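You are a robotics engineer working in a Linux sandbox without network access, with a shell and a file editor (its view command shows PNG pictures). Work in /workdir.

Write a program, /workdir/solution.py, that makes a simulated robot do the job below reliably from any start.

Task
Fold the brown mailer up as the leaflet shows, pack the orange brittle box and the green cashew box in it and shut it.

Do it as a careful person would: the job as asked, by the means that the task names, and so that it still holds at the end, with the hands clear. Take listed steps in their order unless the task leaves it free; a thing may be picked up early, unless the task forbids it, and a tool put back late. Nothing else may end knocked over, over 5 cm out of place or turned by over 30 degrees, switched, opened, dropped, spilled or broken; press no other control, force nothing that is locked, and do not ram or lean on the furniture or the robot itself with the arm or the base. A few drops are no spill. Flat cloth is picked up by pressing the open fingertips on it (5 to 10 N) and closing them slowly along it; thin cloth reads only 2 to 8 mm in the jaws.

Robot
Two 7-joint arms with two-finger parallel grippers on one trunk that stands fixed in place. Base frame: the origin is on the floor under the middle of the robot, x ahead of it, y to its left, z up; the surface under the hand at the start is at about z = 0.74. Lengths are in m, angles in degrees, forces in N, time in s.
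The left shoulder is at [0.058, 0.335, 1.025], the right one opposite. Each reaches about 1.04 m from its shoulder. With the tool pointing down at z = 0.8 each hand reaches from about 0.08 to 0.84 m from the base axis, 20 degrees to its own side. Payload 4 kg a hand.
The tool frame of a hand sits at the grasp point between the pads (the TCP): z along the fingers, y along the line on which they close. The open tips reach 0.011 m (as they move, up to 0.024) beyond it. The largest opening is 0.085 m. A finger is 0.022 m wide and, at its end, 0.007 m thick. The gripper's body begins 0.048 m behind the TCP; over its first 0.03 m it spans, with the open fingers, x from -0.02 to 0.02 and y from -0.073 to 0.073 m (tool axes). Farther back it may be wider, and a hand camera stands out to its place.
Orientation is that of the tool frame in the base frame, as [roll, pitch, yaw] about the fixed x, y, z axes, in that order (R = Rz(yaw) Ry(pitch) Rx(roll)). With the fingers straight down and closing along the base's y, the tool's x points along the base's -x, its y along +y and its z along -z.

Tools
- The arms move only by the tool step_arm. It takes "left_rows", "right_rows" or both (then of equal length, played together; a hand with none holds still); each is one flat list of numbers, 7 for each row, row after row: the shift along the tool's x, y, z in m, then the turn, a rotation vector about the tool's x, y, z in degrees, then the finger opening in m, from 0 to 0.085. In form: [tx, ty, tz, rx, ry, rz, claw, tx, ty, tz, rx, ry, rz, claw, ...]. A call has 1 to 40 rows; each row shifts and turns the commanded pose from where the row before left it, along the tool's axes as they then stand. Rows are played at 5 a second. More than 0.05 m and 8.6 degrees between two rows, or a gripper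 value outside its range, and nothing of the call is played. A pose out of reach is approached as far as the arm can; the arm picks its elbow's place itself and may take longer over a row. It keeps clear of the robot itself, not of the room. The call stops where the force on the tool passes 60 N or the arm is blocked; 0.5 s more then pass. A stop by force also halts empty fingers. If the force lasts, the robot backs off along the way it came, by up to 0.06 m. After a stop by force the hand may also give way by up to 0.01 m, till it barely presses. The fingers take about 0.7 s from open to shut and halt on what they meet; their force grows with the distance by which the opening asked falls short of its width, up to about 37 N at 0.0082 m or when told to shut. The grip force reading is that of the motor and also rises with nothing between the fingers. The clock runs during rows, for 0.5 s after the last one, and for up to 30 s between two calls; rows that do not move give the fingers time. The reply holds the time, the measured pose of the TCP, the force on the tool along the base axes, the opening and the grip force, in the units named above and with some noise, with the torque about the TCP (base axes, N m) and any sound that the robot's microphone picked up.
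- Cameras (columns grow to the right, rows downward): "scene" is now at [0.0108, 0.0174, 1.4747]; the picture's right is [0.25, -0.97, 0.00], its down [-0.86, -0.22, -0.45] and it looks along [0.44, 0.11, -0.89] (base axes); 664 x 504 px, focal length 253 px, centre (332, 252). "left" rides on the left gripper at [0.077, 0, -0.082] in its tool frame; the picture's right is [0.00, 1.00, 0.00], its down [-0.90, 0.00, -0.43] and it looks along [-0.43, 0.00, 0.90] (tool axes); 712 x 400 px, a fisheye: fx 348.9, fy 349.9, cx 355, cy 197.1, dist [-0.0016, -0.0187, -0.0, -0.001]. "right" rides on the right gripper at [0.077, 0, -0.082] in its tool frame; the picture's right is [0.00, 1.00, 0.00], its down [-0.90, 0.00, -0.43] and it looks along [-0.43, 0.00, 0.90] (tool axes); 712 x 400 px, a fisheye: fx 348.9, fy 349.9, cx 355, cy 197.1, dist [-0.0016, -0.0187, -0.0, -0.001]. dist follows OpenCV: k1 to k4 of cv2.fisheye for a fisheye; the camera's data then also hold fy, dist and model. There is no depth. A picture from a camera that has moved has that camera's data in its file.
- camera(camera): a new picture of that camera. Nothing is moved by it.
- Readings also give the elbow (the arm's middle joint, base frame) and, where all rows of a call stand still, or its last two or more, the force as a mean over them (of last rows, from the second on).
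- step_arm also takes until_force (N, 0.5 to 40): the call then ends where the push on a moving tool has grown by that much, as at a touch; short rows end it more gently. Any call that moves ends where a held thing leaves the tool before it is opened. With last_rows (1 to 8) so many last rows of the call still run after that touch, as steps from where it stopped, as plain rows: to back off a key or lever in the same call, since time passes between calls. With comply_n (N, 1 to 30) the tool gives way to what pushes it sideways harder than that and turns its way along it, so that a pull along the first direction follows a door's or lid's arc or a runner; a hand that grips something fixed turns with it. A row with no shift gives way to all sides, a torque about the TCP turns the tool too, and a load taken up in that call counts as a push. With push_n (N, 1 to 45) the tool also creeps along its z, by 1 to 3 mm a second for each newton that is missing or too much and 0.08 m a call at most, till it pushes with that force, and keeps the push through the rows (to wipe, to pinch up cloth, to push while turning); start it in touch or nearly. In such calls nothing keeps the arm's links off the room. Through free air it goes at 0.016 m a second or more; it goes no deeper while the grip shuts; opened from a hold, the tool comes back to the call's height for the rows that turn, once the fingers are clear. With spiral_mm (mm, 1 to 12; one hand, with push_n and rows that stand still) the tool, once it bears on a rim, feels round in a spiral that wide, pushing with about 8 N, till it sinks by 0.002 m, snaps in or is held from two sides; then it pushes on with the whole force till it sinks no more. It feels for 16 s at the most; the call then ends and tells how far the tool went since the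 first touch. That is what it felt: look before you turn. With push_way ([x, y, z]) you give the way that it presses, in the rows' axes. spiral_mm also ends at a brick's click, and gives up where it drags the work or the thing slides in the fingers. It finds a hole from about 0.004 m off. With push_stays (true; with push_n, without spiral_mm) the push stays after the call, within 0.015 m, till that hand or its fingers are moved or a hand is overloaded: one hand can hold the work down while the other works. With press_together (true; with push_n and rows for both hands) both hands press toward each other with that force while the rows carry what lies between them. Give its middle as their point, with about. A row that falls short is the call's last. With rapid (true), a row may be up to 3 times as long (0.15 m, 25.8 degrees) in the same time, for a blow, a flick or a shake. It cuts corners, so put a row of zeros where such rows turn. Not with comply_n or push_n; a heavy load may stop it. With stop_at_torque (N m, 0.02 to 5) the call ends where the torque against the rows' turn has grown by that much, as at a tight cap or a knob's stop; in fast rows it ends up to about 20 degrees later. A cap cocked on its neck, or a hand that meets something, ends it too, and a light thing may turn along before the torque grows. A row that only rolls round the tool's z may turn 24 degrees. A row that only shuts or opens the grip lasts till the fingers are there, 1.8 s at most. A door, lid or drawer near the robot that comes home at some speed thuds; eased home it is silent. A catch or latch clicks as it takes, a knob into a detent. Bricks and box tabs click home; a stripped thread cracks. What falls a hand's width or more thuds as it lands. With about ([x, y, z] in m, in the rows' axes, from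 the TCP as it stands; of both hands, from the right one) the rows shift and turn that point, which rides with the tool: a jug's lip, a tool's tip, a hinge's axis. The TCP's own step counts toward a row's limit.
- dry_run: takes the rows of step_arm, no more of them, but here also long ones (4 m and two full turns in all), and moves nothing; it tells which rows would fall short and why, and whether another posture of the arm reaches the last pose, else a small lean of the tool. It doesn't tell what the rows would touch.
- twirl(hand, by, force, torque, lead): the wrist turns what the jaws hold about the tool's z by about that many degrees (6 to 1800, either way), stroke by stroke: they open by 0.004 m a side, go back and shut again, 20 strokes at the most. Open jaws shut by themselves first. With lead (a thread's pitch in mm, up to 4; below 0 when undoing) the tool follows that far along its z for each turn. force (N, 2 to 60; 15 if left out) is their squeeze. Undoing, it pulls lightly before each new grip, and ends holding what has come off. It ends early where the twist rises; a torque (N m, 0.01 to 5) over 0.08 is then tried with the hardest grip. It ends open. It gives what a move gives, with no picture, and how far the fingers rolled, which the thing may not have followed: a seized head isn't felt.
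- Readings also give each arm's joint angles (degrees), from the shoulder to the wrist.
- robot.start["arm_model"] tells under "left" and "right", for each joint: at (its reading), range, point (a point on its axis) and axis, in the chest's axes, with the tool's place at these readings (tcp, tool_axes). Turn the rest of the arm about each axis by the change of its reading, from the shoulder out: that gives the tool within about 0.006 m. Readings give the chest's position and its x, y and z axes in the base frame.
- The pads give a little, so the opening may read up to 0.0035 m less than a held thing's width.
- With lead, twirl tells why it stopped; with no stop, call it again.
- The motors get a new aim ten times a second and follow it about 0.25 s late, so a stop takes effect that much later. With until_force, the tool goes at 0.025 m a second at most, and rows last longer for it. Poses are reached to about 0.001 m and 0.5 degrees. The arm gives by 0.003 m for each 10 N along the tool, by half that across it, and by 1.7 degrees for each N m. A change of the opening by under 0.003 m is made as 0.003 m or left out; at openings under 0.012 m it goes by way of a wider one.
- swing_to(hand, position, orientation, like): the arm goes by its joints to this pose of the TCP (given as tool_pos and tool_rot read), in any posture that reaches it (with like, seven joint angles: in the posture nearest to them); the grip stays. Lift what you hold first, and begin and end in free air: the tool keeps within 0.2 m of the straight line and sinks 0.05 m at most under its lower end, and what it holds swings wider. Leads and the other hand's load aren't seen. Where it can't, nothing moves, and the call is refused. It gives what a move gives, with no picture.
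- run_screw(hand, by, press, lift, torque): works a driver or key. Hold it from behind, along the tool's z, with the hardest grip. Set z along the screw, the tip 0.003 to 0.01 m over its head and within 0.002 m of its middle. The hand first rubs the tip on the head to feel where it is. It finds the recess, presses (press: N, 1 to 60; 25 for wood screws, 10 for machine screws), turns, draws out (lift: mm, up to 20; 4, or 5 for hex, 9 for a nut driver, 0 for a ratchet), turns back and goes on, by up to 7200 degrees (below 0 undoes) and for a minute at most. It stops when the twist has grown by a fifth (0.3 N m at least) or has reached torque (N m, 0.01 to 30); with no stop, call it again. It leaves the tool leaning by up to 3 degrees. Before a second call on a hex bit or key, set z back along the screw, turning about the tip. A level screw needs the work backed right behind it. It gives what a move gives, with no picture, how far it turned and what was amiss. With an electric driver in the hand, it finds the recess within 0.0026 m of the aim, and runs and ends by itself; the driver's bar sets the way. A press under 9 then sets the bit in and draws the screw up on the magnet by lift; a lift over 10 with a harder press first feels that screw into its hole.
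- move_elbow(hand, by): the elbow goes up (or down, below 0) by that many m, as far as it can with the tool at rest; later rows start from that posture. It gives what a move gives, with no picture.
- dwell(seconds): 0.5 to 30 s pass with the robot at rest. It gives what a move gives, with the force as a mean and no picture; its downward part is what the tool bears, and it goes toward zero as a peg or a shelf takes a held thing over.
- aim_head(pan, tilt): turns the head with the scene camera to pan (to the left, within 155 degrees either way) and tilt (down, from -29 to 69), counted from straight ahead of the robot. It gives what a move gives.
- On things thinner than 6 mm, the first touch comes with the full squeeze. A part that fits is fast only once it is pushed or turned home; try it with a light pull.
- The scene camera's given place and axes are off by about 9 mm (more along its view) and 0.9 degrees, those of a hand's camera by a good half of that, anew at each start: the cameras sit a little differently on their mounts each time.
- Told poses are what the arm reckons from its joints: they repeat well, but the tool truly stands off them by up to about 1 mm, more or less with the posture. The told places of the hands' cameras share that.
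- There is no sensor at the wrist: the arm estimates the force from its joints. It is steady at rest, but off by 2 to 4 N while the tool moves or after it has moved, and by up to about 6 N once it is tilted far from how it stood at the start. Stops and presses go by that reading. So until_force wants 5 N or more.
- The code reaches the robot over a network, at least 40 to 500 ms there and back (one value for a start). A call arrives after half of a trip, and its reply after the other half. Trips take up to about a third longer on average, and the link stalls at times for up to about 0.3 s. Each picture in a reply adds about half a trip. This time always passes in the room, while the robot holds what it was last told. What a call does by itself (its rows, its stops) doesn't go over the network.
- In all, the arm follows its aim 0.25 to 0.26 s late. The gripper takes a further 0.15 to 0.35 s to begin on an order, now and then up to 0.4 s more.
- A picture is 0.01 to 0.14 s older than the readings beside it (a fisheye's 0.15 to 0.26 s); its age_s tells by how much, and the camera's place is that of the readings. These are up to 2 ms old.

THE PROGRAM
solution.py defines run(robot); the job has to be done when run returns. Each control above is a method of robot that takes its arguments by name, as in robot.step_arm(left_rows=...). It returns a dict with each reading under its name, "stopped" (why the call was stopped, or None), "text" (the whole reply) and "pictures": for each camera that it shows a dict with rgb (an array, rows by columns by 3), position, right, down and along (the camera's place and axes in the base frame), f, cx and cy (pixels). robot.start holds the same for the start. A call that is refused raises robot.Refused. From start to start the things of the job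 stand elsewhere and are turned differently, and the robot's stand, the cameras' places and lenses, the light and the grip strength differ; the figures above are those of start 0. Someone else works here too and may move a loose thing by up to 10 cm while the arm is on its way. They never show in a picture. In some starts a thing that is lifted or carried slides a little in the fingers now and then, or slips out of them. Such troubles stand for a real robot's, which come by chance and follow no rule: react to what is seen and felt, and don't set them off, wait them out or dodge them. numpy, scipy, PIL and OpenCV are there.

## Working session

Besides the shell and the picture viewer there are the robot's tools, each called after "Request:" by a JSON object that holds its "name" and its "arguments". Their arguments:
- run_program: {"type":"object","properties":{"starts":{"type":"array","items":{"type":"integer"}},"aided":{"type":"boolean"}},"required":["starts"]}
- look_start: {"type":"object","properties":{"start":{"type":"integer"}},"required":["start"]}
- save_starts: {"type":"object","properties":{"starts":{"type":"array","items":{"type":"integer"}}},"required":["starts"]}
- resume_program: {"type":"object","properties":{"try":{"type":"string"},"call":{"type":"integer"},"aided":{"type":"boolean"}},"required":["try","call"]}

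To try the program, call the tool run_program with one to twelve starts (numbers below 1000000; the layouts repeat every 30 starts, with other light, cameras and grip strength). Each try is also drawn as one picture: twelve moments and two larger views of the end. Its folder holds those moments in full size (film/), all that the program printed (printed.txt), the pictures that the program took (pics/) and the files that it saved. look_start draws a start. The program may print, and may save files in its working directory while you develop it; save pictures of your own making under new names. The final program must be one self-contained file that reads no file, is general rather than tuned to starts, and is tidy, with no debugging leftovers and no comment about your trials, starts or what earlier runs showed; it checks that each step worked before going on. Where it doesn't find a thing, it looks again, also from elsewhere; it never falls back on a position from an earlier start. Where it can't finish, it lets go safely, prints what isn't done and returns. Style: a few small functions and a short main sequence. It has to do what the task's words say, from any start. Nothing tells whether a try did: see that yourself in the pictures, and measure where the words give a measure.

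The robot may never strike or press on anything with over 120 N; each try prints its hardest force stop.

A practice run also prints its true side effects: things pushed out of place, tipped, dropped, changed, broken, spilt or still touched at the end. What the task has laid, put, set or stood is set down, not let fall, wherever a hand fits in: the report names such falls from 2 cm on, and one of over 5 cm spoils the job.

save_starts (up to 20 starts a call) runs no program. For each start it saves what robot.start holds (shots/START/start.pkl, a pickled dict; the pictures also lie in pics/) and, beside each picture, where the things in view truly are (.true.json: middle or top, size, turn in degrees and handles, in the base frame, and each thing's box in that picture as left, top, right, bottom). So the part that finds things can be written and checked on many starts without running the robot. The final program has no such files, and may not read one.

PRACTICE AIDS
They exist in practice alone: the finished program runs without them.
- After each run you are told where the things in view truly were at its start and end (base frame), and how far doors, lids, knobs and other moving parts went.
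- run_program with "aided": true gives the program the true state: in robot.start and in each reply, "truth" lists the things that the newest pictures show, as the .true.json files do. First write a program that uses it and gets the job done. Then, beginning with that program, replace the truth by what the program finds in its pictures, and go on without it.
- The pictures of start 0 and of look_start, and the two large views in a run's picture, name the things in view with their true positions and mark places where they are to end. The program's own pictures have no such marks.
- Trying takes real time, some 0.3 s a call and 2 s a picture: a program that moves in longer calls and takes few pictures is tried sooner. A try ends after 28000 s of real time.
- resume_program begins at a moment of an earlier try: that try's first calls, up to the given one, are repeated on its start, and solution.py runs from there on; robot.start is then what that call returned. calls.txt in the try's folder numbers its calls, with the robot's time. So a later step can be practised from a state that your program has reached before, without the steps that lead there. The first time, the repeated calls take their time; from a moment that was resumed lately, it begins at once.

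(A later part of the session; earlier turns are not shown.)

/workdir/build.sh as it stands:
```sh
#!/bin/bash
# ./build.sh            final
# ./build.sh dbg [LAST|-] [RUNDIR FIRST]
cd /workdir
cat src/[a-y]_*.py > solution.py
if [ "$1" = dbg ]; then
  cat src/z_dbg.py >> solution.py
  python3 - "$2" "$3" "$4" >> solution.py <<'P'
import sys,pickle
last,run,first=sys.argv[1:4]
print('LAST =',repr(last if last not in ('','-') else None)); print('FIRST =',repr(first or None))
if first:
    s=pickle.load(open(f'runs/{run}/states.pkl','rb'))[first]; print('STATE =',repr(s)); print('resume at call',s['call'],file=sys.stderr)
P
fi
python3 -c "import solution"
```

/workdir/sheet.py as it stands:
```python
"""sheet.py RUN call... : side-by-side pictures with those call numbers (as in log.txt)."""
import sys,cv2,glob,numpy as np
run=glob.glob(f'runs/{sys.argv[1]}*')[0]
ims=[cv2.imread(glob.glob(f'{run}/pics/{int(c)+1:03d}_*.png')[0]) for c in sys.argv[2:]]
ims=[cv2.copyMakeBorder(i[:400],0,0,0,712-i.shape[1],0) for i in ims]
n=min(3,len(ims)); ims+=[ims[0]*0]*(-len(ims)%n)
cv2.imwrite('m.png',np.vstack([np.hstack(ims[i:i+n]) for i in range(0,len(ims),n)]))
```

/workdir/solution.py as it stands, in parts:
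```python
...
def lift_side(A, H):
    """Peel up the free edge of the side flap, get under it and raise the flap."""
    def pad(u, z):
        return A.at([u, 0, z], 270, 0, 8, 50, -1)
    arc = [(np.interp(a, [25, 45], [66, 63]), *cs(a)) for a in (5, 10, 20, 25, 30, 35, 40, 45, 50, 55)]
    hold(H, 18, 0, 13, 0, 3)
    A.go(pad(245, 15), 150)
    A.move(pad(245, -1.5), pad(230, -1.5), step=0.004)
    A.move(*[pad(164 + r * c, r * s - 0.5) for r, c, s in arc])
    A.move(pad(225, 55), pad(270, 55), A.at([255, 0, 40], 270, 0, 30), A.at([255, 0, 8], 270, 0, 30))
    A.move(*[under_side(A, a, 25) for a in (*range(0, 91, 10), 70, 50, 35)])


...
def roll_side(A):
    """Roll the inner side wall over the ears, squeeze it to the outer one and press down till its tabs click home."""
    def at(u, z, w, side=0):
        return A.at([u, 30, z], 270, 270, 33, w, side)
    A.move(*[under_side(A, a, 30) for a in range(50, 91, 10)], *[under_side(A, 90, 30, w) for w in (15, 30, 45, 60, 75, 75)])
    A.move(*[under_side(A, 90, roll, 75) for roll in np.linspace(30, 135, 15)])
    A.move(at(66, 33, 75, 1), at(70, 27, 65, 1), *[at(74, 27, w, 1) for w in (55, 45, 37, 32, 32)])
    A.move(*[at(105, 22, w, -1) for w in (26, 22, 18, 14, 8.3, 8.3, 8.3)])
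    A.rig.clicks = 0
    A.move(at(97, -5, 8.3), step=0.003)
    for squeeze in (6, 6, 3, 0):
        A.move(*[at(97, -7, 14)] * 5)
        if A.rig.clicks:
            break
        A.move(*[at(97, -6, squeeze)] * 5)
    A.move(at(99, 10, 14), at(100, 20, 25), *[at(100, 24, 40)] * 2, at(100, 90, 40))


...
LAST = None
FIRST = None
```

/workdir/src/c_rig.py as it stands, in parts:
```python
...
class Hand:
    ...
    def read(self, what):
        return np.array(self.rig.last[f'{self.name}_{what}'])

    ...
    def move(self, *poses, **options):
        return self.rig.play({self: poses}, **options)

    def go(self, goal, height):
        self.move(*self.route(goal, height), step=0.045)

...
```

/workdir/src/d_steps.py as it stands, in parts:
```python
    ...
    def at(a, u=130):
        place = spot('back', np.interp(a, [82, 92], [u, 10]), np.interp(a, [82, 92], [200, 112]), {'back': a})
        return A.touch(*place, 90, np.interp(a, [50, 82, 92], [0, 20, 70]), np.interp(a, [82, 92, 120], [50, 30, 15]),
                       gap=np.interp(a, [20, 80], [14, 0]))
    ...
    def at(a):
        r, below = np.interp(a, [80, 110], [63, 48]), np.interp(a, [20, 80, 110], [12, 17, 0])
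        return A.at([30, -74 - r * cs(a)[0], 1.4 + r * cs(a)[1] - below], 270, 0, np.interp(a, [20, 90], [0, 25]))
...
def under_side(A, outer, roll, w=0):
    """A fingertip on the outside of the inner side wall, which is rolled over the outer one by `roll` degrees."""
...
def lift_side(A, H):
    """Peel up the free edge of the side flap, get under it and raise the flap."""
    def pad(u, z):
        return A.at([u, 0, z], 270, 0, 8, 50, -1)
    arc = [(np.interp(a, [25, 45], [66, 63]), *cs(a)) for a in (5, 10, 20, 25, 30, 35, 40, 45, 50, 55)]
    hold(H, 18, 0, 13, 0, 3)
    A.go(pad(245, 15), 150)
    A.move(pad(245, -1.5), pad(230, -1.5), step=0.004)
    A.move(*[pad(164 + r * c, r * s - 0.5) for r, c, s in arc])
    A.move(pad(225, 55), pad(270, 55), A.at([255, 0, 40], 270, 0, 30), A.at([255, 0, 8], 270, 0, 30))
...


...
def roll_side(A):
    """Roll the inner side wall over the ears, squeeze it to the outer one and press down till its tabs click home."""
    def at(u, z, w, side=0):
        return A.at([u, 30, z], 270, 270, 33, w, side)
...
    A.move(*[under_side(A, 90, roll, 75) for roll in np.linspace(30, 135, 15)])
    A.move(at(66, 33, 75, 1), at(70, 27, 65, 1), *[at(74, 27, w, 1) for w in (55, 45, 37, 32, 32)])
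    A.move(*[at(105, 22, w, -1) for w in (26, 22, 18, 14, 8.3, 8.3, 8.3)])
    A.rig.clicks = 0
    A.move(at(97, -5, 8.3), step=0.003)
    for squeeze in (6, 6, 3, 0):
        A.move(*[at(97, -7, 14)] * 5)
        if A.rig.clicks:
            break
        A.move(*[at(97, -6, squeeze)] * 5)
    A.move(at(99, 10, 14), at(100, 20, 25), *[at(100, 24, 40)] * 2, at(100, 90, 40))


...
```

Request:
{"name": "run_program", "arguments": {"starts": [2], "aided": true}}

```text
start 2: the program crashed; ended at 485 s after 196 calls; force stops 0; side effects: none; picture: runs/053_start2/film.png
truly, at the start (base frame, m): brown mailer middle [0.482, -0.13, 0.741], turned -85.0 degrees; orange brittle box middle [0.53, 0.176, 0.749], turned -7.0 degrees; brown mailer inside top [0.486, -0.13, 0.743], turned -85.0 degrees; green cashew box middle [0.421, 0.306, 0.75], turned -1.0 degrees; brown mailer right outer wall middle [0.494, -0.264, 0.741], turned to 0.0 degrees (shut 90.0, open 0.0); brown mailer right wall top middle [0.497, -0.299, 0.741], turned to 0.0 degrees (shut 90.0, open 0.0); brown mailer right front ear middle [0.402, -0.265, 0.741], turned to -0.0 degrees (shut 90.0, open 0.0); brown mailer right back ear middle [0.585, -0.248, 0.741], turned to 0.0 degrees (shut 90.0, open 0.0); brown mailer right inner wall middle [0.5, -0.333, 0.741], turned to 0.0 degrees (shut 90.0, open 0.0); brown mailer front wall middle [0.389, -0.139, 0.741], turned to 0.0 degrees (shut 90.0, open 0.0); brown mailer back wall middle [0.574, -0.121, 0.741], turned to -0.0 degrees (shut 90.0, open 0.0); leaflet middle [0.728, 0.278, 0.873], turned -92.0 degrees; brown mailer right lid wing middle [0.677, -0.228, 0.741], turned to 0.0 degrees (shut 90.0, open 0.0);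 brown mailer left inner wall middle [0.463, 0.073, 0.741], turned to 0.0 degrees (shut 90.0, open 0.0); brown mailer lid middle [0.665, -0.113, 0.741], turned to -0.0 degrees (shut 90.0, open 0.0); brown mailer left wall top middle [0.466, 0.039, 0.741], turned to 0.0 degrees (shut 90.0, open 0.0)
truly, at the end (base frame, m): brown mailer middle [0.487, -0.211, 0.741], turned -89.0 degrees; orange brittle box middle [0.53, 0.176, 0.749], turned -7.0 degrees; brown mailer inside top [0.491, -0.211, 0.743], turned -89.0 degrees; green cashew box middle [0.421, 0.306, 0.75], turned -1.0 degrees; brown mailer left front ear middle [0.446, -0.106, 0.775], turned to 79.4 degrees (shut 90.0, open 0.0); brown mailer right inner wall middle [0.489, -0.409, 0.77], turned to 16.5 degrees (shut 90.0, open 0.0); brown mailer right front ear middle [0.449, -0.312, 0.775], turned to 88.4 degrees (shut 90.0, open 0.0); brown mailer right wall top middle [0.489, -0.38, 0.753], turned to 6.2 degrees (shut 90.0, open 0.0); brown mailer left lid wing middle [0.572, -0.094, 0.863], turned to -0.8 degrees (shut 90.0, open 0.0); brown mailer left wall top middle [0.484, -0.041, 0.742], turned to 0.4 degrees (shut 90.0, open 0.0); brown mailer left inner wall middle [0.484, -0.007, 0.742], turned to -0.1 degrees (shut 90.0, open 0.0); brown mailer left outer wall middle [0.485, -0.076, 0.742], turned to 0.2 degrees (shut 90.0, open 0.0); brown mailer left back ear middle [0.526, -0.109, 0.777], turned to 87.4 degrees (shut 90.0, open 0.0); brown mailer right outer wall middle [0.488, -0.345, 0.747], turned to 9.6 degrees (shut 90.0, open 0.0); brown mailer right lid wing middle [0.574, -0.325, 0.863], turned to 0.9 degrees (shut 90.0, open 0.0); brown mailer right back ear middle [0.528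, -0.312, 0.777], turned to 86.5 degrees (shut 90.0, open 0.0)
truly, parts that move: brown mailer right outer wall turns from 90 (shut) to 0 (open) degrees: 0 at the start, 0 to 31.7 on the way, 9.6 at the end; brown mailer right wall top turns from 90 (shut) to 0 (open) degrees: 0 at the start, -0.1 to 19.7 on the way, 6.2 at the end; brown mailer right front ear turns from 90 (shut) to 0 (open) degrees: -0 at the start, -4.6 to 149.2 on the way, 88.4 at the end; brown mailer right back ear turns from 90 (shut) to 0 (open) degrees: 0 at the start, -3.7 to 145.6 on the way, 86.5 at the end; brown mailer right inner wall turns from 90 (shut) to 0 (open) degrees: 0 at the start, 0 to 40.8 on the way, 16.5 at the end; brown mailer front wall turns from 90 (shut) to 0 (open) degrees: 0 at the start, 0 to 136.9 on the way, 92.2 at the end; brown mailer back wall turns from 90 (shut) to 0 (open) degrees: -0 at the start, -0 to 137.1 on the way, 91.2 at the end; brown mailer right lid wing turns from 90 (shut) to 0 (open) degrees: 0 at the start, 0 to 1.3 on the way, 0.9 at the end
Traceback (most recent call last):
  File "solution.py", line 809, in run
    step(*arguments)
    ~~~~^^^^^^^^^^^^
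  File "solution.py", line 778, in fold
    raise Trouble(f'the {" and the ".join(result)} would not fold')
<run_path>.Trouble: the right outer and the right top and the right inner and the back and the front would not fold
```

```bash
cd /workdir; ./lg 1 200
```

```text
== ready (resume at call 0, t=0.0)
1 get_ready L-436,53,326 f-0,1,0 R4,40,326 f-0,1,0 ELB0.41 | M-100,32 y5.3
2 get_ready.swing_to L-380,-10,325 f0,2,1 R4,40,326 f1,0,-0 | M-100,32 y5.3
3 get_ready.swing_to L-380,-10,325 f0,1,0 R21,-11,326 f-1,0,1 | M-100,32 y5.3
4 get_ready.aim_head L-380,-10,325 f0,2,0 R20,-10,326 f-1,0,0 | M-100,32 y5.3
== square (resume at call 4, t=7.0)
5 park L-190,-40,140 f-1,2,1 R180,-41,140 f-1,-0,-1 | M-100,32 y5.3
    fit brown [6, 7, 8] share 0.90 err 4,-2 y-0.2  0.5s
9 drag L-147,1,20 f1,0,1 R147,1,20 f-0,1,0 | M-4,2 y0.2
10 drag L-40,-29,20 f0,3,1 R254,-60,20 f0,-1,-0 | M80,-31 y-3.4
11 park L-100,-62,140 f2,2,1 R268,-95,141 f-1,0,-1 | M80,-31 y-3.4
    fit brown [12, 13, 14] share 0.95 err 6,-0 y-0.3  0.5s
== calibrate (resume at call 14, t=18.9)
18 park L-130,127,149 f-0,0,1 R139,120,149 f-1,0,-2 | M-6,0 y0.2
21 park L-184,-42,140 f1,1,1 R185,-51,140 f-1,1,-2 | M-6,0 y0.2
    fit brown [15, 16, 17, 19, 20] share 0.92 err 1,1 y-0.4  0.7s
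    mounts {'scene': [2.22, -0.39, 10.03, -0.99, -0.27, -0.55], 'left': [-6.04, -1.19, -0.83, -0.03, -0.04, 0.27], 'right': [-3.65, 0.56, -12.7, 0.11, 0.2, -0.5]}
== lift back (resume at call 21, t=32.7)
22 hold L-20,32,25 f-0,2,2 R191,-52,140 f-0,0,-1 | M-1,-1 y0.4
23 hold L-18,34,7 f-8,-4,32 R191,-52,140 f-0,1,-2 | M2,1 y0.5
24 lift_wall L-18,34,7 f-8,-4,33 R144,92,19 w50 f-1,-1,-0 | M2,1 y0.5
25 lift_wall L-17,34,7 f-7,-4,32 R133,93,4 w51 f7,1,2 | M2,1 y0.5
26 lift_wall L-17,34,7 f-7,-4,32 R101,93,56 w50 f3,-1,4 | M2,1 y0.5 rbe=64
27 lift_wall L-17,34,7 f-7,-4,32 R110,93,27 w50 f-2,1,-1 | M2,1 y0.5 rbe=33
28 lift_wall L-17,34,7 f-7,-4,32 R119,92,19 w3 f0,-1,-1 | M2,1 y0.5 rbe=45
29 lift_wall L-17,35,7 f-6,-3,32 R119,62,37 w3 f-2,3,-4 | M2,1 y0.5 B=62
30 lift_wall L-17,35,7 f-6,-3,32 R153,60,62 w30 f-1,-1,-3 | M2,1 y0.4 B=24 rbe=30
31 lift_wall L-17,35,7 f-6,-3,32 R150,77,8 f-2,-1,2 | M2,1 y0.4 B=11 rbe=-1
32 lift_wall L-17,35,7 f-5,-3,31 R123,59,49 f-1,2,-1 | M2,1 y0.4 B=16 rbe=11
33 park L-179,-43,140 f1,1,1 R191,-52,139 f-1,0,-0 | M1,0 y0.2
    fit brown [34, 35, 36] share 0.90 err 0,1 y-0.2 B=18/16 rbe=11/12 0.2s
    fit brown [34, 35, 36] share 0.64 err 1,1 y-0.2  0.1s
== back (resume at call 36, t=69.7)
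37 hold L-55,-92,25 f0,1,2 R189,-53,139 f-1,1,-0 | M-0,-1 y0.2
38 hold L-54,-91,9 f-13,-4,45 R189,-53,139 f-1,1,-0 | M2,1 y0.5
39 fold_back_wall L-54,-91,9 f-13,-3,44 R184,201,25 f-1,0,-2 | M2,1 y0.5
40 crease L-53,-90,10 f-13,-3,44 R10,32,40 f-0,7,3 | M2,1 y0.5 B=136 rbe=-1
41 crease.dwell L-53,-90,10 f-12,-3,44 R10,31,40 f-0,5,2 | M2,1 y0.5 lbe=-4 rbe=-4
42 crease L-53,-90,10 f-12,-4,45 R9,72,51 f0,1,2 | M2,1 y0.5 B=92 lbe=-1 rbe=7
43 fold_back_wall L-53,-90,10 f-12,-3,44 R220,131,79 f1,-1,-0 | M2,1 y0.5 B=78
44 park L-180,-45,140 f1,2,2 R190,-53,140 f-1,1,-1 | M1,0 y0.4
    fit brown [45, 46, 47] share 0.89 err 0,1 y-0.5 B=79/78 rbe=6/7 0.2s
    fit brown [45, 46, 47] share 0.62 err 1,1 y-0.5 B=15/78 rbe=10/7 0.2s
== lift front (resume at call 47, t=111.3)
48 hold L-20,-32,25 f1,3,2 R189,-54,139 f-1,1,-0 | M-0,-1 y0.5
49 hold L-19,-32,6 f-8,-3,36 R188,-54,139 f-1,1,-0 | M1,0 y0.4
50 lift_wall L-19,-31,6 f-7,-3,36 R143,-92,18 w50 f-1,-1,-1 | M1,0 y0.4
51 lift_wall L-19,-31,6 f-7,-2,36 R133,-92,4 w52 f10,1,6 | M2,0 y0.4
52 lift_wall L-19,-31,6 f-7,-2,35 R101,-92,55 w51 f4,-1,5 | M2,0 y0.4 rfe=64
53 lift_wall L-19,-31,6 f-6,-3,35 R110,-91,27 w50 f-1,-1,-2 | M2,0 y0.4 rfe=32
54 lift_wall L-18,-31,6 f-6,-3,36 R119,-91,19 w3 f-0,1,-2 | M2,0 y0.4 rfe=45
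55 lift_wall L-18,-31,6 f-6,-3,36 R119,-67,36 w3 f1,-1,2 | M2,0 y0.4 F=50
56 lift_wall L-18,-31,6 f-6,-2,35 R154,-66,61 w30 f-1,1,-1 | M2,1 y0.4 F=22 rfe=29
57 lift_wall L-18,-31,6 f-5,-2,36 R149,-76,7 f-3,3,4 | M2,1 y0.4 F=9 rfe=-1
58 lift_wall L-18,-31,6 f-5,-2,35 R124,-59,47 f-1,1,-1 | M2,1 y0.4 F=16 rfe=12
59 park L-181,-45,140 f1,0,1 R189,-54,138 f-1,-1,-1 | M1,0 y0.3
    fit brown [60, 61, 62] share 0.85 err 1,1 y-0.3 B=78/77 rbe=5/7 F=14/16 0.2s
    fit brown [60, 61, 62] share 0.75 err 1,2 y-0.3 B=78/77 rbe=6/7 0.2s
== front (resume at call 62, t=137.2)
63 hold L-15,11,25 f1,2,2 R187,-55,138 f-1,-1,-1 | M-1,-1 y0.3
64 hold L-13,13,4 f-4,-2,22 R187,-55,138 f-1,-1,-1 | M1,1 y0.3
65 fold_front_wall L-13,13,4 f-4,-2,21 R29,-142,5 f-1,1,1 | M2,1 y0.3
66 crease L-12,16,4 f-0,3,19 R30,-38,31 f-1,-3,6 | M3,6 y2.2 B=75 F=136 rfe=-2
67 crease.dwell L-12,16,4 f-0,3,19 R30,-37,31 f-1,-2,5 | M3,6 y2.2 lfe=-4 rfe=-5
68 crease L-12,16,4 f-0,3,19 R30,-105,38 f-1,-0,-1 | M3,6 y2.4 F=81 lfe=-1 rfe=6
69 park L-183,-47,140 f-1,1,2 R187,-55,137 f-1,1,-1 | M1,4 y2.3
    fit brown [70, 71, 72] share 0.92 err 1,1 y-0.3 B=75/75 rbe=5/7 F=79/81 0.2s
    fit brown [70, 71, 72] share 0.63 err 1,1 y-0.3 B=75/75 rbe=6/7 F=14/81 0.2s
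== right ears (resume at call 72, t=163.6)
73 hold L-20,-0,25 f-0,2,1 R182,-66,137 f-1,0,-1 | M-1,-1 y0.4
74 hold L-19,1,4 f-4,-2,18 R182,-66,137 f-1,0,-1 | M0,-0 y0.5
75 fold_ear L-19,1,4 f-4,-2,18 R165,93,11 f-1,1,-2 | M1,-0 y0.5
76 crease L-19,1,4 f-4,-2,18 R66,32,25 f0,-1,-1 | M1,-0 y0.5 B=71 rbe=146
77 crease.dwell L-19,1,4 f-3,-2,18 R66,32,25 f0,-1,-1 | M1,-0 y0.5
78 crease L-19,1,4 f-3,-2,18 R126,25,27 f-1,0,-2 | M1,-0 y0.5 rbe=86
79 fold_ear L-19,1,4 f-3,-1,18 R141,21,28 f-1,0,-2 | M1,-0 y0.5
80 fold_ear L-19,1,4 f-3,-1,18 R145,-91,11 f-1,0,-2 | M1,-0 y0.5
81 crease L-19,1,4 f-3,-1,17 R66,-32,26 f-0,1,-1 | M1,1 y0.5 F=78 rfe=149
82 crease.dwell L-18,1,4 f-2,-1,17 R66,-32,25 f0,1,-1 | M1,1 y0.5
83 crease L-18,1,4 f-2,-1,18 R127,-26,27 f-1,-0,-0 | M1,1 y0.5 rfe=88
84 fold_ear L-18,1,4 f-2,-1,17 R141,-21,28 f-2,-0,-1 | M1,1 y0.5
85 park L-187,-46,140 f1,2,2 R183,-67,141 f-0,1,-2 | M0,-0 y0.4
    fit brown [86, 87, 88] share 0.94 err 1,1 y-0.3 B=72/71 rbe=87/86 F=76/77 rfe=88/88 0.2s
    fit brown [86, 87, 88] share 0.88 err 1,1 y-0.3 B=72/71 rbe=5/86 F=76/77 0.2s
== left ears (resume at call 88, t=209.8)
89 hold L-188,-47,140 f0,1,0 R20,-0,26 f-1,2,0 | M-1,-1 y0.3
90 hold L-188,-47,140 f-0,1,1 R21,1,3 f2,-3,23 | M-1,-1 y0.3
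91 fold_ear L-165,92,10 f-0,2,3 R21,1,3 f2,-3,23 | M-1,-1 y0.3
92 crease L-66,32,24 f-0,1,2 R21,1,3 f2,-3,23 | M-1,-1 y0.3 lbe=148
93 crease.dwell L-66,31,24 f-0,1,2 R21,1,3 f2,-3,23 | M-1,-1 y0.3
94 crease L-127,25,26 f0,2,3 R21,1,3 f2,-3,23 | M-1,-1 y0.3 lbe=87
95 fold_ear L-141,20,27 f0,3,2 R21,1,3 f2,-3,23 | M-1,-1 y0.3
96 fold_ear L-145,-90,11 f-1,1,2 R21,1,3 f2,-3,22 | M-1,-1 y0.3
97 crease L-66,-32,24 f-0,3,1 R21,1,3 f2,-3,22 | M-1,-0 y0.3 lfe=148
98 crease.dwell L-66,-32,24 f-0,3,1 R20,1,3 f2,-3,22 | M-1,-0 y0.3
99 crease L-127,-26,25 f-0,3,2 R20,1,3 f2,-3,22 | M-1,-0 y0.2 lfe=88
100 fold_ear L-141,-21,26 f0,2,2 R20,1,3 f2,-2,22 | M-1,-0 y0.2
101 park L-187,-46,140 f0,3,1 R182,-68,141 f-0,1,-2 | M-1,-1 y0.3
    fit brown [102, 103, 104] share 0.94 err 0,1 y-0.3 B=74/73 rbe=87/86 F=75/76 rfe=88/88 lbe=87/87 lfe=88/88 0.3s
    fit brown [102, 103, 104] share 0.90 err 0,1 y-0.3 B=74/73 rbe=87/86 F=75/76 rfe=88/88 0.2s
105 raise_elbow.move_elbow L-187,-46,139 f1,1,2 R182,-68,141 f0,1,-2 | M-0,-1 y0.3
== slide (resume at call 105, t=258.7)
106 park L-187,-46,140 f-0,2,2 R182,-68,141 f0,1,-2 | M-0,-1 y0.3
    fit brown [107, 108, 109] share 0.95 err 1,1 y-0.3 B=74/73 rbe=87/86 F=75/76 rfe=88/88 lbe=87/87 lfe=88/88 0.2s
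110 drag L-148,0,21 f1,2,1 R148,0,21 f-0,1,-0 | M-1,-1 y0.3
111 drag L-152,34,20 f1,1,1 R144,13,21 f-1,-0,-1 | M-4,16 y-2.2
112 park L-188,-46,140 f0,1,1 R183,-69,141 f-1,0,-1 | M-4,16 y-2.2
    fit brown [113, 114, 115] share 0.95 err 0,1 y-0.3 B=74/73 rbe=86/86 F=74/76 rfe=88/88 lbe=87/87 lfe=88/88 0.3s
== right lift (resume at call 115, t=268.1)
116 hold L-18,1,24 f0,1,2 R189,-77,141 f-1,0,-1 | M-0,-1 y0.4
117 hold L-18,1,3 f-6,-5,20 R189,-77,141 f-1,-0,-1 | M1,-0 y0.4
118 lift_side L-18,1,3 f-7,-4,21 R220,-0,19 w50 f-0,1,-1 | M1,-0 y0.4
119 lift_side L-18,1,3 f-6,-4,21 R209,0,4 w51 f6,1,4 | M1,-0 y0.4
120 lift_side L-18,1,3 f-6,-4,21 R179,-0,57 w51 f4,-0,4 | M1,-0 y0.4 ri=41 rt=20
121 lift_side L-17,1,3 f-6,-4,21 R256,-1,8 f-1,0,-1 | M1,-0 y0.4 ri=16 rt=5
122 lift_side L-17,2,3 f-5,-2,21 R192,-0,78 f-0,1,1 | M-0,1 y0.5 ri=33 ro=23 rt=15
123 park L-182,-72,140 f1,1,2 R189,-77,141 f-1,2,-0 | M-8,2 y-0.0 ri=17 ro=32 rt=7
    fit brown [124, 125, 126] share 0.95 err 0,0 y-0.5 B=73/73 rbe=87/86 F=76/76 rfe=88/88 lbe=86/87 lfe=88/88 ro=32/32 ri=26/17 0.3s
    fit brown [124, 125, 126] share 0.76 err 0,0 y-0.3 B=73/73 rbe=87/86 F=75/76 rfe=88/88 lbe=86/87 lfe=88/88 0.2s
== right side (resume at call 126, t=287.5)
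127 pinch_ears L-100,0,80 w85 f1,1,1 R199,-77,140 f-1,1,0 | M-0,-0 y0.4
128 pinch_ears L-99,2,65 w87 f-1,0,8 R199,-77,140 f-1,2,-0 | M-0,-0 y0.5 B=75
129 pinch_ears L-99,1,59 w54 f-2,0,14 R198,-77,141 f-1,2,-0 | M-0,-0 y0.4 B=90 F=92 LID=-6
130 roll_side L-99,2,59 w54 f-2,0,14 R125,0,113 w75 f-1,0,-0 | M-0,-0 y0.4
131 roll_side L-99,2,59 w54 f-2,0,14 R104,0,36 w75 f-0,1,-0 | M-0,-0 y0.4
132 roll_side L-98,2,59 w54 f-2,0,14 R91,30,27 w32 f-0,-0,-2 | M-0,-0 y0.4 ro=26
133 roll_side L-98,2,59 w54 f-2,0,14 R102,30,22 w8 f-1,-0,-3 | M-0,-0 y0.4
134 roll_side L-98,1,59 w54 f-1,0,13 R99,31,9 w10 f4,-7,28 | M-0,-0 y0.5 ro=0
135 roll_side L-98,1,59 w54 f-1,0,13 R99,31,8 w15 f3,-6,31 | M-0,-0 y0.5
136 roll_side L-98,1,59 w54 f-1,0,13 R100,31,9 w6 f4,-6,30 | M-0,-0 y0.5
137 roll_side L-98,2,57 w56 f1,1,10 R101,32,8 w15 f5,-6,29 | M-0,-0 y0.5
138 roll_side L-98,2,57 w56 f1,1,10 R101,31,8 w5 f5,-6,28 | M-0,-0 y0.5
139 roll_side L-99,2,56 w56 f0,2,9 R101,32,7 w16 f6,-5,29 | M-0,-0 y0.5
140 roll_side L-99,2,56 w56 f-0,2,9 R100,31,9 w4 f6,-6,30 | M-0,-0 y0.5
141 roll_side L-99,2,56 w56 f-0,3,9 R101,31,7 w16 f6,-6,28 | M-0,-1 y0.3
142 roll_side L-99,2,56 w56 f-0,3,9 R99,31,9 w4 f7,-7,29 | M-0,-1 y0.4 rbe=89
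143 roll_side L-99,2,55 w56 f-1,2,9 R101,30,89 w40 f-1,-1,-4 | M-1,-1 y0.3 rbe=86 ro=10
144 fold_side L-101,-15,90 w53 f1,2,1 R101,30,89 w40 f-1,-1,-4 STOP stopped in row 2 (left hand): the held thing left the tool; the commanded pose is now the measured one | M-1,-1 y0.4 LID=-1 lfe=84
145 fold_side L-101,-15,90 w53 f1,2,1 R99,30,90 w40 f-0,-1,-3 | M-1,-1 y0.4
146 park L-172,-75,140 f-0,2,1 R197,-77,140 f-0,1,-1 | M-1,-1 y0.3
    fit brown [147, 148, 149] share 0.81 err 1,1 y-0.4 B=78/89 rbe=87/86 F=76/92 rfe=88/88 lbe=87/87 lfe=88/84 ro=92/10 ri=88/17 rt=92/6 0.3s
    fit brown [147, 148, 149] share 0.97 err 0,1 y-0.5 B=78/89 rbe=87/86 F=73/92 rfe=88/88 lbe=88/87 lfe=88/84 ro=10/10 ri=25/17 0.3s
150 pinch_ears L-99,-0,80 w85 f-1,1,1 R198,-77,140 f0,0,-1 | M-0,-1 y0.5 B=79 F=82
151 pinch_ears L-99,1,64 w86 f0,1,7 R198,-77,140 f0,0,-1 | M-0,-1 y0.5
152 pinch_ears L-97,2,60 w53 f-2,-3,16 R198,-77,140 f0,0,-1 | M-0,-1 y0.4 B=92 F=92 LID=-8 lbe=91
153 roll_side L-97,2,60 w53 f-2,-2,16 R125,-0,112 w76 f-1,0,-2 | M-0,-1 y0.4
154 roll_side L-97,2,60 w53 f-1,-2,15 R103,0,36 w76 f-1,1,-1 | M-0,-1 y0.4
155 roll_side L-97,2,60 w53 f-1,-2,16 R89,30,27 w32 f1,-0,-3 | M-0,-1 y0.4
156 roll_side L-97,2,60 w53 f-1,-2,16 R100,30,23 w9 f-1,-0,-3 | M-0,-1 y0.4
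157 roll_side L-97,2,60 w53 f-1,-1,15 R97,31,9 w8 f2,-4,27 | M-0,-1 y0.4 rbe=93
158 roll_side L-97,2,60 w53 f-1,-1,15 R97,31,8 w15 f1,-4,30 | M-0,-1 y0.4
159 roll_side L-97,2,60 w53 f-1,-1,15 R97,31,9 w4 f3,-6,31 | M-0,0 y0.4
160 roll_side L-97,2,60 w53 f-0,-0,14 R97,32,8 w16 f3,-4,30 | M-0,0 y0.4
161 roll_side L-97,2,60 w53 f-0,-0,14 R96,32,9 w6 f3,-5,29 | M-0,0 y0.4
162 roll_side L-97,2,60 w53 f0,0,14 R96,32,8 w16 f2,-4,30 | M-0,0 y0.6
163 roll_side L-97,2,60 w53 f0,0,14 R97,32,9 w4 f3,-5,29 | M-0,0 y0.6
164 roll_side L-97,2,60 w53 f0,-1,15 R98,32,8 w17 f4,-2,27 | M-0,0 y0.6
165 roll_side L-97,2,60 w53 f-0,-1,14 R98,32,9 w3 f5,-5,28 | M-0,0 y0.6
166 roll_side L-97,3,60 w53 f-1,-0,16 R99,30,90 w40 f-1,-0,-2 | M-0,0 y0.6 rbe=86
167 fold_side L-100,-15,90 w52 f0,2,1 R99,30,90 w40 f-1,0,-2 STOP stopped in row 2 (left hand): the held thing left the tool; the commanded pose is now the measured one | M-0,0 y0.5 LID=-1 lbe=87 lfe=
168 fold_side L-100,-15,90 w52 f-0,2,2 R100,30,90 w40 f-0,0,-2 | M-0,0 y0.5
169 park L-171,-75,140 f1,2,1 R198,-77,141 f-0,1,-0 | M-0,0 y0.5
    fit brown [170, 171, 172] share 0.80 err 0,1 y-0.5 B=78/91 rbe=87/86 F=76/92 rfe=87/88 lbe=87/87 lfe=88/81 ro=92/10 ri=88/17 rt=92/6 0.3s
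    fit brown [170, 171, 172] share 0.97 err -0,1 y-0.5 B=78/91 rbe=86/86 F=73/92 rfe=88/88 lbe=88/87 lfe=88/81 ro=9/10 ri=27/17 0.3s
173 pinch_ears L-100,0,80 w85 f-1,2,2 R199,-77,141 f-1,1,-1 | M0,-1 y0.5 B=79 F=82
174 pinch_ears L-99,1,64 w86 f-0,1,9 R199,-77,141 f-1,1,-1 | M0,-1 y0.5
175 pinch_ears L-98,0,60 w54 f-3,-2,17 R199,-77,141 f-1,1,-1 | M0,-1 y0.5 B=91 F=92 LID=-7 lbe=90
176 roll_side L-98,0,60 w54 f-3,-1,16 R124,-0,113 w76 f-1,1,-0 | M0,-1 y0.5
177 roll_side L-98,1,60 w54 f-2,-1,16 R103,-0,36 w76 f-1,1,1 | M0,-1 y0.5
178 roll_side L-98,1,60 w54 f-2,-1,16 R90,30,27 w31 f1,-1,-3 | M0,-1 y0.5
179 roll_side L-98,1,60 w54 f-2,-1,16 R101,30,22 w9 f-1,-0,-3 | M0,-1 y0.5
180 roll_side L-97,1,60 w53 f-1,0,15 R97,31,9 w8 f4,-6,28 | M0,-1 y0.6 rbe=93
181 roll_side L-97,1,60 w53 f-1,0,15 R97,31,8 w15 f3,-6,30 | M0,-1 y0.5
182 roll_side L-97,1,60 w53 f-1,0,15 R97,31,9 w4 f4,-6,30 | M0,-1 y0.5
183 roll_side L-97,1,60 w53 f-1,-1,14 R97,31,8 w16 f4,-4,30 | M0,-1 y0.6
184 roll_side L-97,1,60 w53 f-2,-1,14 R99,31,9 w3 f5,-5,29 | M0,-1 y0.6
185 roll_side L-97,1,60 w53 f1,-0,15 R99,32,8 w16 f5,-4,30 | M0,-1 y0.6 lfe=84
186 roll_side L-97,1,60 w53 f1,-0,14 R99,31,9 w3 f4,-5,31 | M0,-1 y0.6
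187 roll_side L-97,2,60 w53 f-0,0,15 R99,32,8 w17 f5,-2,29 | M0,-1 y0.6 ro=7
188 roll_side L-97,1,60 w53 f-0,-0,15 R99,32,9 w3 f5,-5,30 | M0,0 y0.6 rbe=90
189 roll_side L-97,2,60 w53 f-1,-0,15 R100,30,90 w40 f1,-1,-2 | M0,0 y0.6 rbe=86 ro=9
190 fold_side L-100,-15,89 w52 f-1,2,1 R100,30,90 w40 f0,-1,-3 STOP stopped in row 2 (left hand): the held thing left the tool; the commanded pose is now the measured one | M0,0 y0.6 LID=-1 lbe=87 lfe
191 fold_side L-100,-15,89 w52 f1,1,1 R100,30,90 w40 f0,-1,-3 | M0,0 y0.6
192 park L-171,-76,140 f1,2,2 R199,-77,140 f0,1,-2 | M0,0 y0.5
    fit brown [193, 194, 195] share 0.80 err 0,1 y-0.4 B=78/91 rbe=86/86 F=76/92 rfe=87/88 lbe=87/87 lfe=88/79 ro=91/10 ri=88/16 rt=92/6 0.3s
    fit brown [193, 194, 195] share 0.97 err -0,1 y-0.4 B=78/91 rbe=86/86 F=72/92 rfe=88/88 lbe=88/87 lfe=88/79 ro=8/10 ri=27/16 0.3s
196 raise_elbow.move_elbow L-171,-77,140 f1,1,0 R199,-79,140 f0,1,-2 | M0,-1 y0.4
```

```bash
cd /workdir
python3 - <<'E'
p='src/d_steps.py'; s=open(p).read()
s=s.replace("""    A.move(*[under_side(A, a, 25) for a in (*range(0, 91, 10), 70, 50, 35)])
""","""    A.move(*[under_side(A, a, 25) for a in (*range(0, 91, 10), 70, 50, 30, 15)], A.at([250, 0, 50], 270, 0, 30))
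""")
s=s.replace("""    A.move(*[under_side(A, a, 30) for a in range(50, 91, 10)], *[under_side(A, 90, 30, w) for w in (15, 30, 45, 60, 75, 75)])
""","""    A.go(A.at([255, 0, 8], 270, 0, 30), 130)
    A.move(*[under_side(A, a, 30) for a in range(0, 91, 10)], *[under_side(A, 90, 30, w) for w in (15, 30, 45, 60, 75, 75)])
""")
open(p,'w').write(s)
E
python3 dry.py lift side; ./build.sh dbg - 053_start2 "right lift"
```

```text
lift back     132 rows L/base -1 (link 8); L/lo 1 (link 8); R/ro 5 (padP 101)
lift front     80 rows L/base -1 (link 8); L/lo 0 (link 8); R/ro 6 (padN 69)
right lift     72 rows hands 14 (row 53)
right side    157 rows near right 16 (row 91); L/LID -1 (folN 10); L/T -1 (link 11); L/lw -1 (link 23); L/lbe -1 (folN 26); L/lfe -1 (folP 26); R/T 4 (body 46); hands 22 (row 61); R/LID 4 (body 64); R/rw 4 (body 67); R/rbe -1 (padN 95); R/rfe -1 (link 120)
left lift      72 rows R/T 4 (body 6); R/LID 4 (body 9); hands 17 (row 53); L/T 4 (body 53)
left side     136 rows R/LID 4 (body 6); R/T 4 (body 3); R/rw 4 (body 6); R/rbe 2 (padN 10); R/rfe 2 (padN 7); R/ro 0 (padN 7); R/rt 1 (padP 10); R/ri 0 (padP 10); L/T 4 (body 39); L/LID 4 (body 49); L/lw 4 (body 49); L/lbe -1 (padP 82); L/lfe -1 (link 102)
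resume at call 115
```

Request:
{"name": "resume_program", "arguments": {"try": "053_start2", "call": 115, "aided": true}}

```text
start 2: the program ran to its end; ended at 688 s after 175 calls; force stops 0; side effects: none; picture: runs/054_start2/film.png
truly, at the start (base frame, m): brown mailer middle [0.482, -0.13, 0.741], turned -85.0 degrees; orange brittle box middle [0.53, 0.176, 0.749], turned -7.0 degrees; brown mailer inside top [0.486, -0.13, 0.743], turned -85.0 degrees; green cashew box middle [0.421, 0.306, 0.75], turned -1.0 degrees; brown mailer right outer wall middle [0.494, -0.264, 0.741], turned to 0.0 degrees (shut 90.0, open 0.0); brown mailer right wall top middle [0.497, -0.299, 0.741], turned to 0.0 degrees (shut 90.0, open 0.0); brown mailer right front ear middle [0.402, -0.265, 0.741], turned to -0.0 degrees (shut 90.0, open 0.0); brown mailer right back ear middle [0.585, -0.248, 0.741], turned to 0.0 degrees (shut 90.0, open 0.0); brown mailer right inner wall middle [0.5, -0.333, 0.741], turned to 0.0 degrees (shut 90.0, open 0.0); brown mailer front wall middle [0.389, -0.139, 0.741], turned to 0.0 degrees (shut 90.0, open 0.0); brown mailer back wall middle [0.574, -0.121, 0.741], turned to -0.0 degrees (shut 90.0, open 0.0); leaflet middle [0.728, 0.278, 0.873], turned -92.0 degrees; brown mailer right lid wing middle [0.677, -0.228, 0.741], turned to 0.0 degrees (shut 90.0, open 0.0); brown mailer left inner wall middle [0.463, 0.073, 0.741], turned to 0.0 degrees (shut 90.0, open 0.0); brown mailer lid middle [0.665, -0.113, 0.741], turned to -0.0 degrees (shut 90.0, open 0.0); brown mailer left wall top middle [0.466, 0.039, 0.741], turned to 0.0 degrees (shut 90.0, open 0.0)
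truly, at the end (base frame, m): brown mailer middle [0.441, -0.225, 0.741], turned -90.0 degrees; orange brittle box middle [0.442, -0.177, 0.752], turned -179.0 degrees; brown mailer left wall top middle [0.441, -0.125, 0.805], turned to 89.9 degrees (shut 90.0, open 0.0); brown mailer right wall top middle [0.441, -0.325, 0.805], turned to 90.3 degrees (shut 90.0, open 0.0); brown mailer left lid wing middle [0.439, -0.134, 0.784], turned to 91.0 degrees (shut 90.0, open 0.0); brown mailer left outer wall middle [0.441, -0.122, 0.773], turned to 89.6 degrees (shut 90.0, open 0.0); brown mailer right lid wing middle [0.439, -0.316, 0.784], turned to 92.0 degrees (shut 90.0, open 0.0); brown mailer right outer wall middle [0.441, -0.329, 0.773], turned to 89.6 degrees (shut 90.0, open 0.0); brown mailer lid middle [0.441, -0.225, 0.807], turned to 86.3 degrees (shut 90.0, open 0.0); brown mailer tuck flap middle [0.382, -0.225, 0.782], turned to 93.1 degrees (shut 90.0, open 0.0); brown mailer front wall middle [0.379, -0.225, 0.773], turned to 89.2 degrees (shut 90.0, open 0.0); brown mailer back wall middle [0.501, -0.225, 0.773], turned to 91.2 degrees (shut 90.0, open 0.0); leaflet middle [0.728, 0.278, 0.873], turned -92.0 degrees
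truly, parts that move: brown mailer right outer wall turns from 90 (shut) to 0 (open) degrees: 0 at the start, 0 to 90.4 on the way, 89.6 at the end; brown mailer right wall top turns from 90 (shut) to 0 (open) degrees: 0 at the start, -0.1 to 94.3 on the way, 90.3 at the end; brown mailer right front ear turns from 90 (shut) to 0 (open) degrees: -0 at the start, -4.6 to 149.2 on the way, 89.6 at the end; brown mailer right back ear turns from 90 (shut) to 0 (open) degrees: 0 at the start, -3.7 to 145.6 on the way, 89.6 at the end; brown mailer right inner wall turns from 90 (shut) to 0 (open) degrees: 0 at the start, 0 to 110.9 on the way, 89 at the end; brown mailer front wall turns from 90 (shut) to 0 (open) degrees: 0 at the start, 0 to 136.9 on the way, 89.2 at the end; brown mailer back wall turns from 90 (shut) to 0 (open) degrees: -0 at the start, -0 to 137.1 on the way, 91.2 at the end; brown mailer right lid wing turns from 90 (shut) to 0 (open) degrees: 0 at the start, 0 to 155.7 on the way, 92 at the end
solution.py:829: RuntimeWarning: invalid value encountered in scalar divide
  x = (e[0]*d[1]-e[1]*d[0]) / (np.linalg.norm(e)*np.linalg.norm(d))
```

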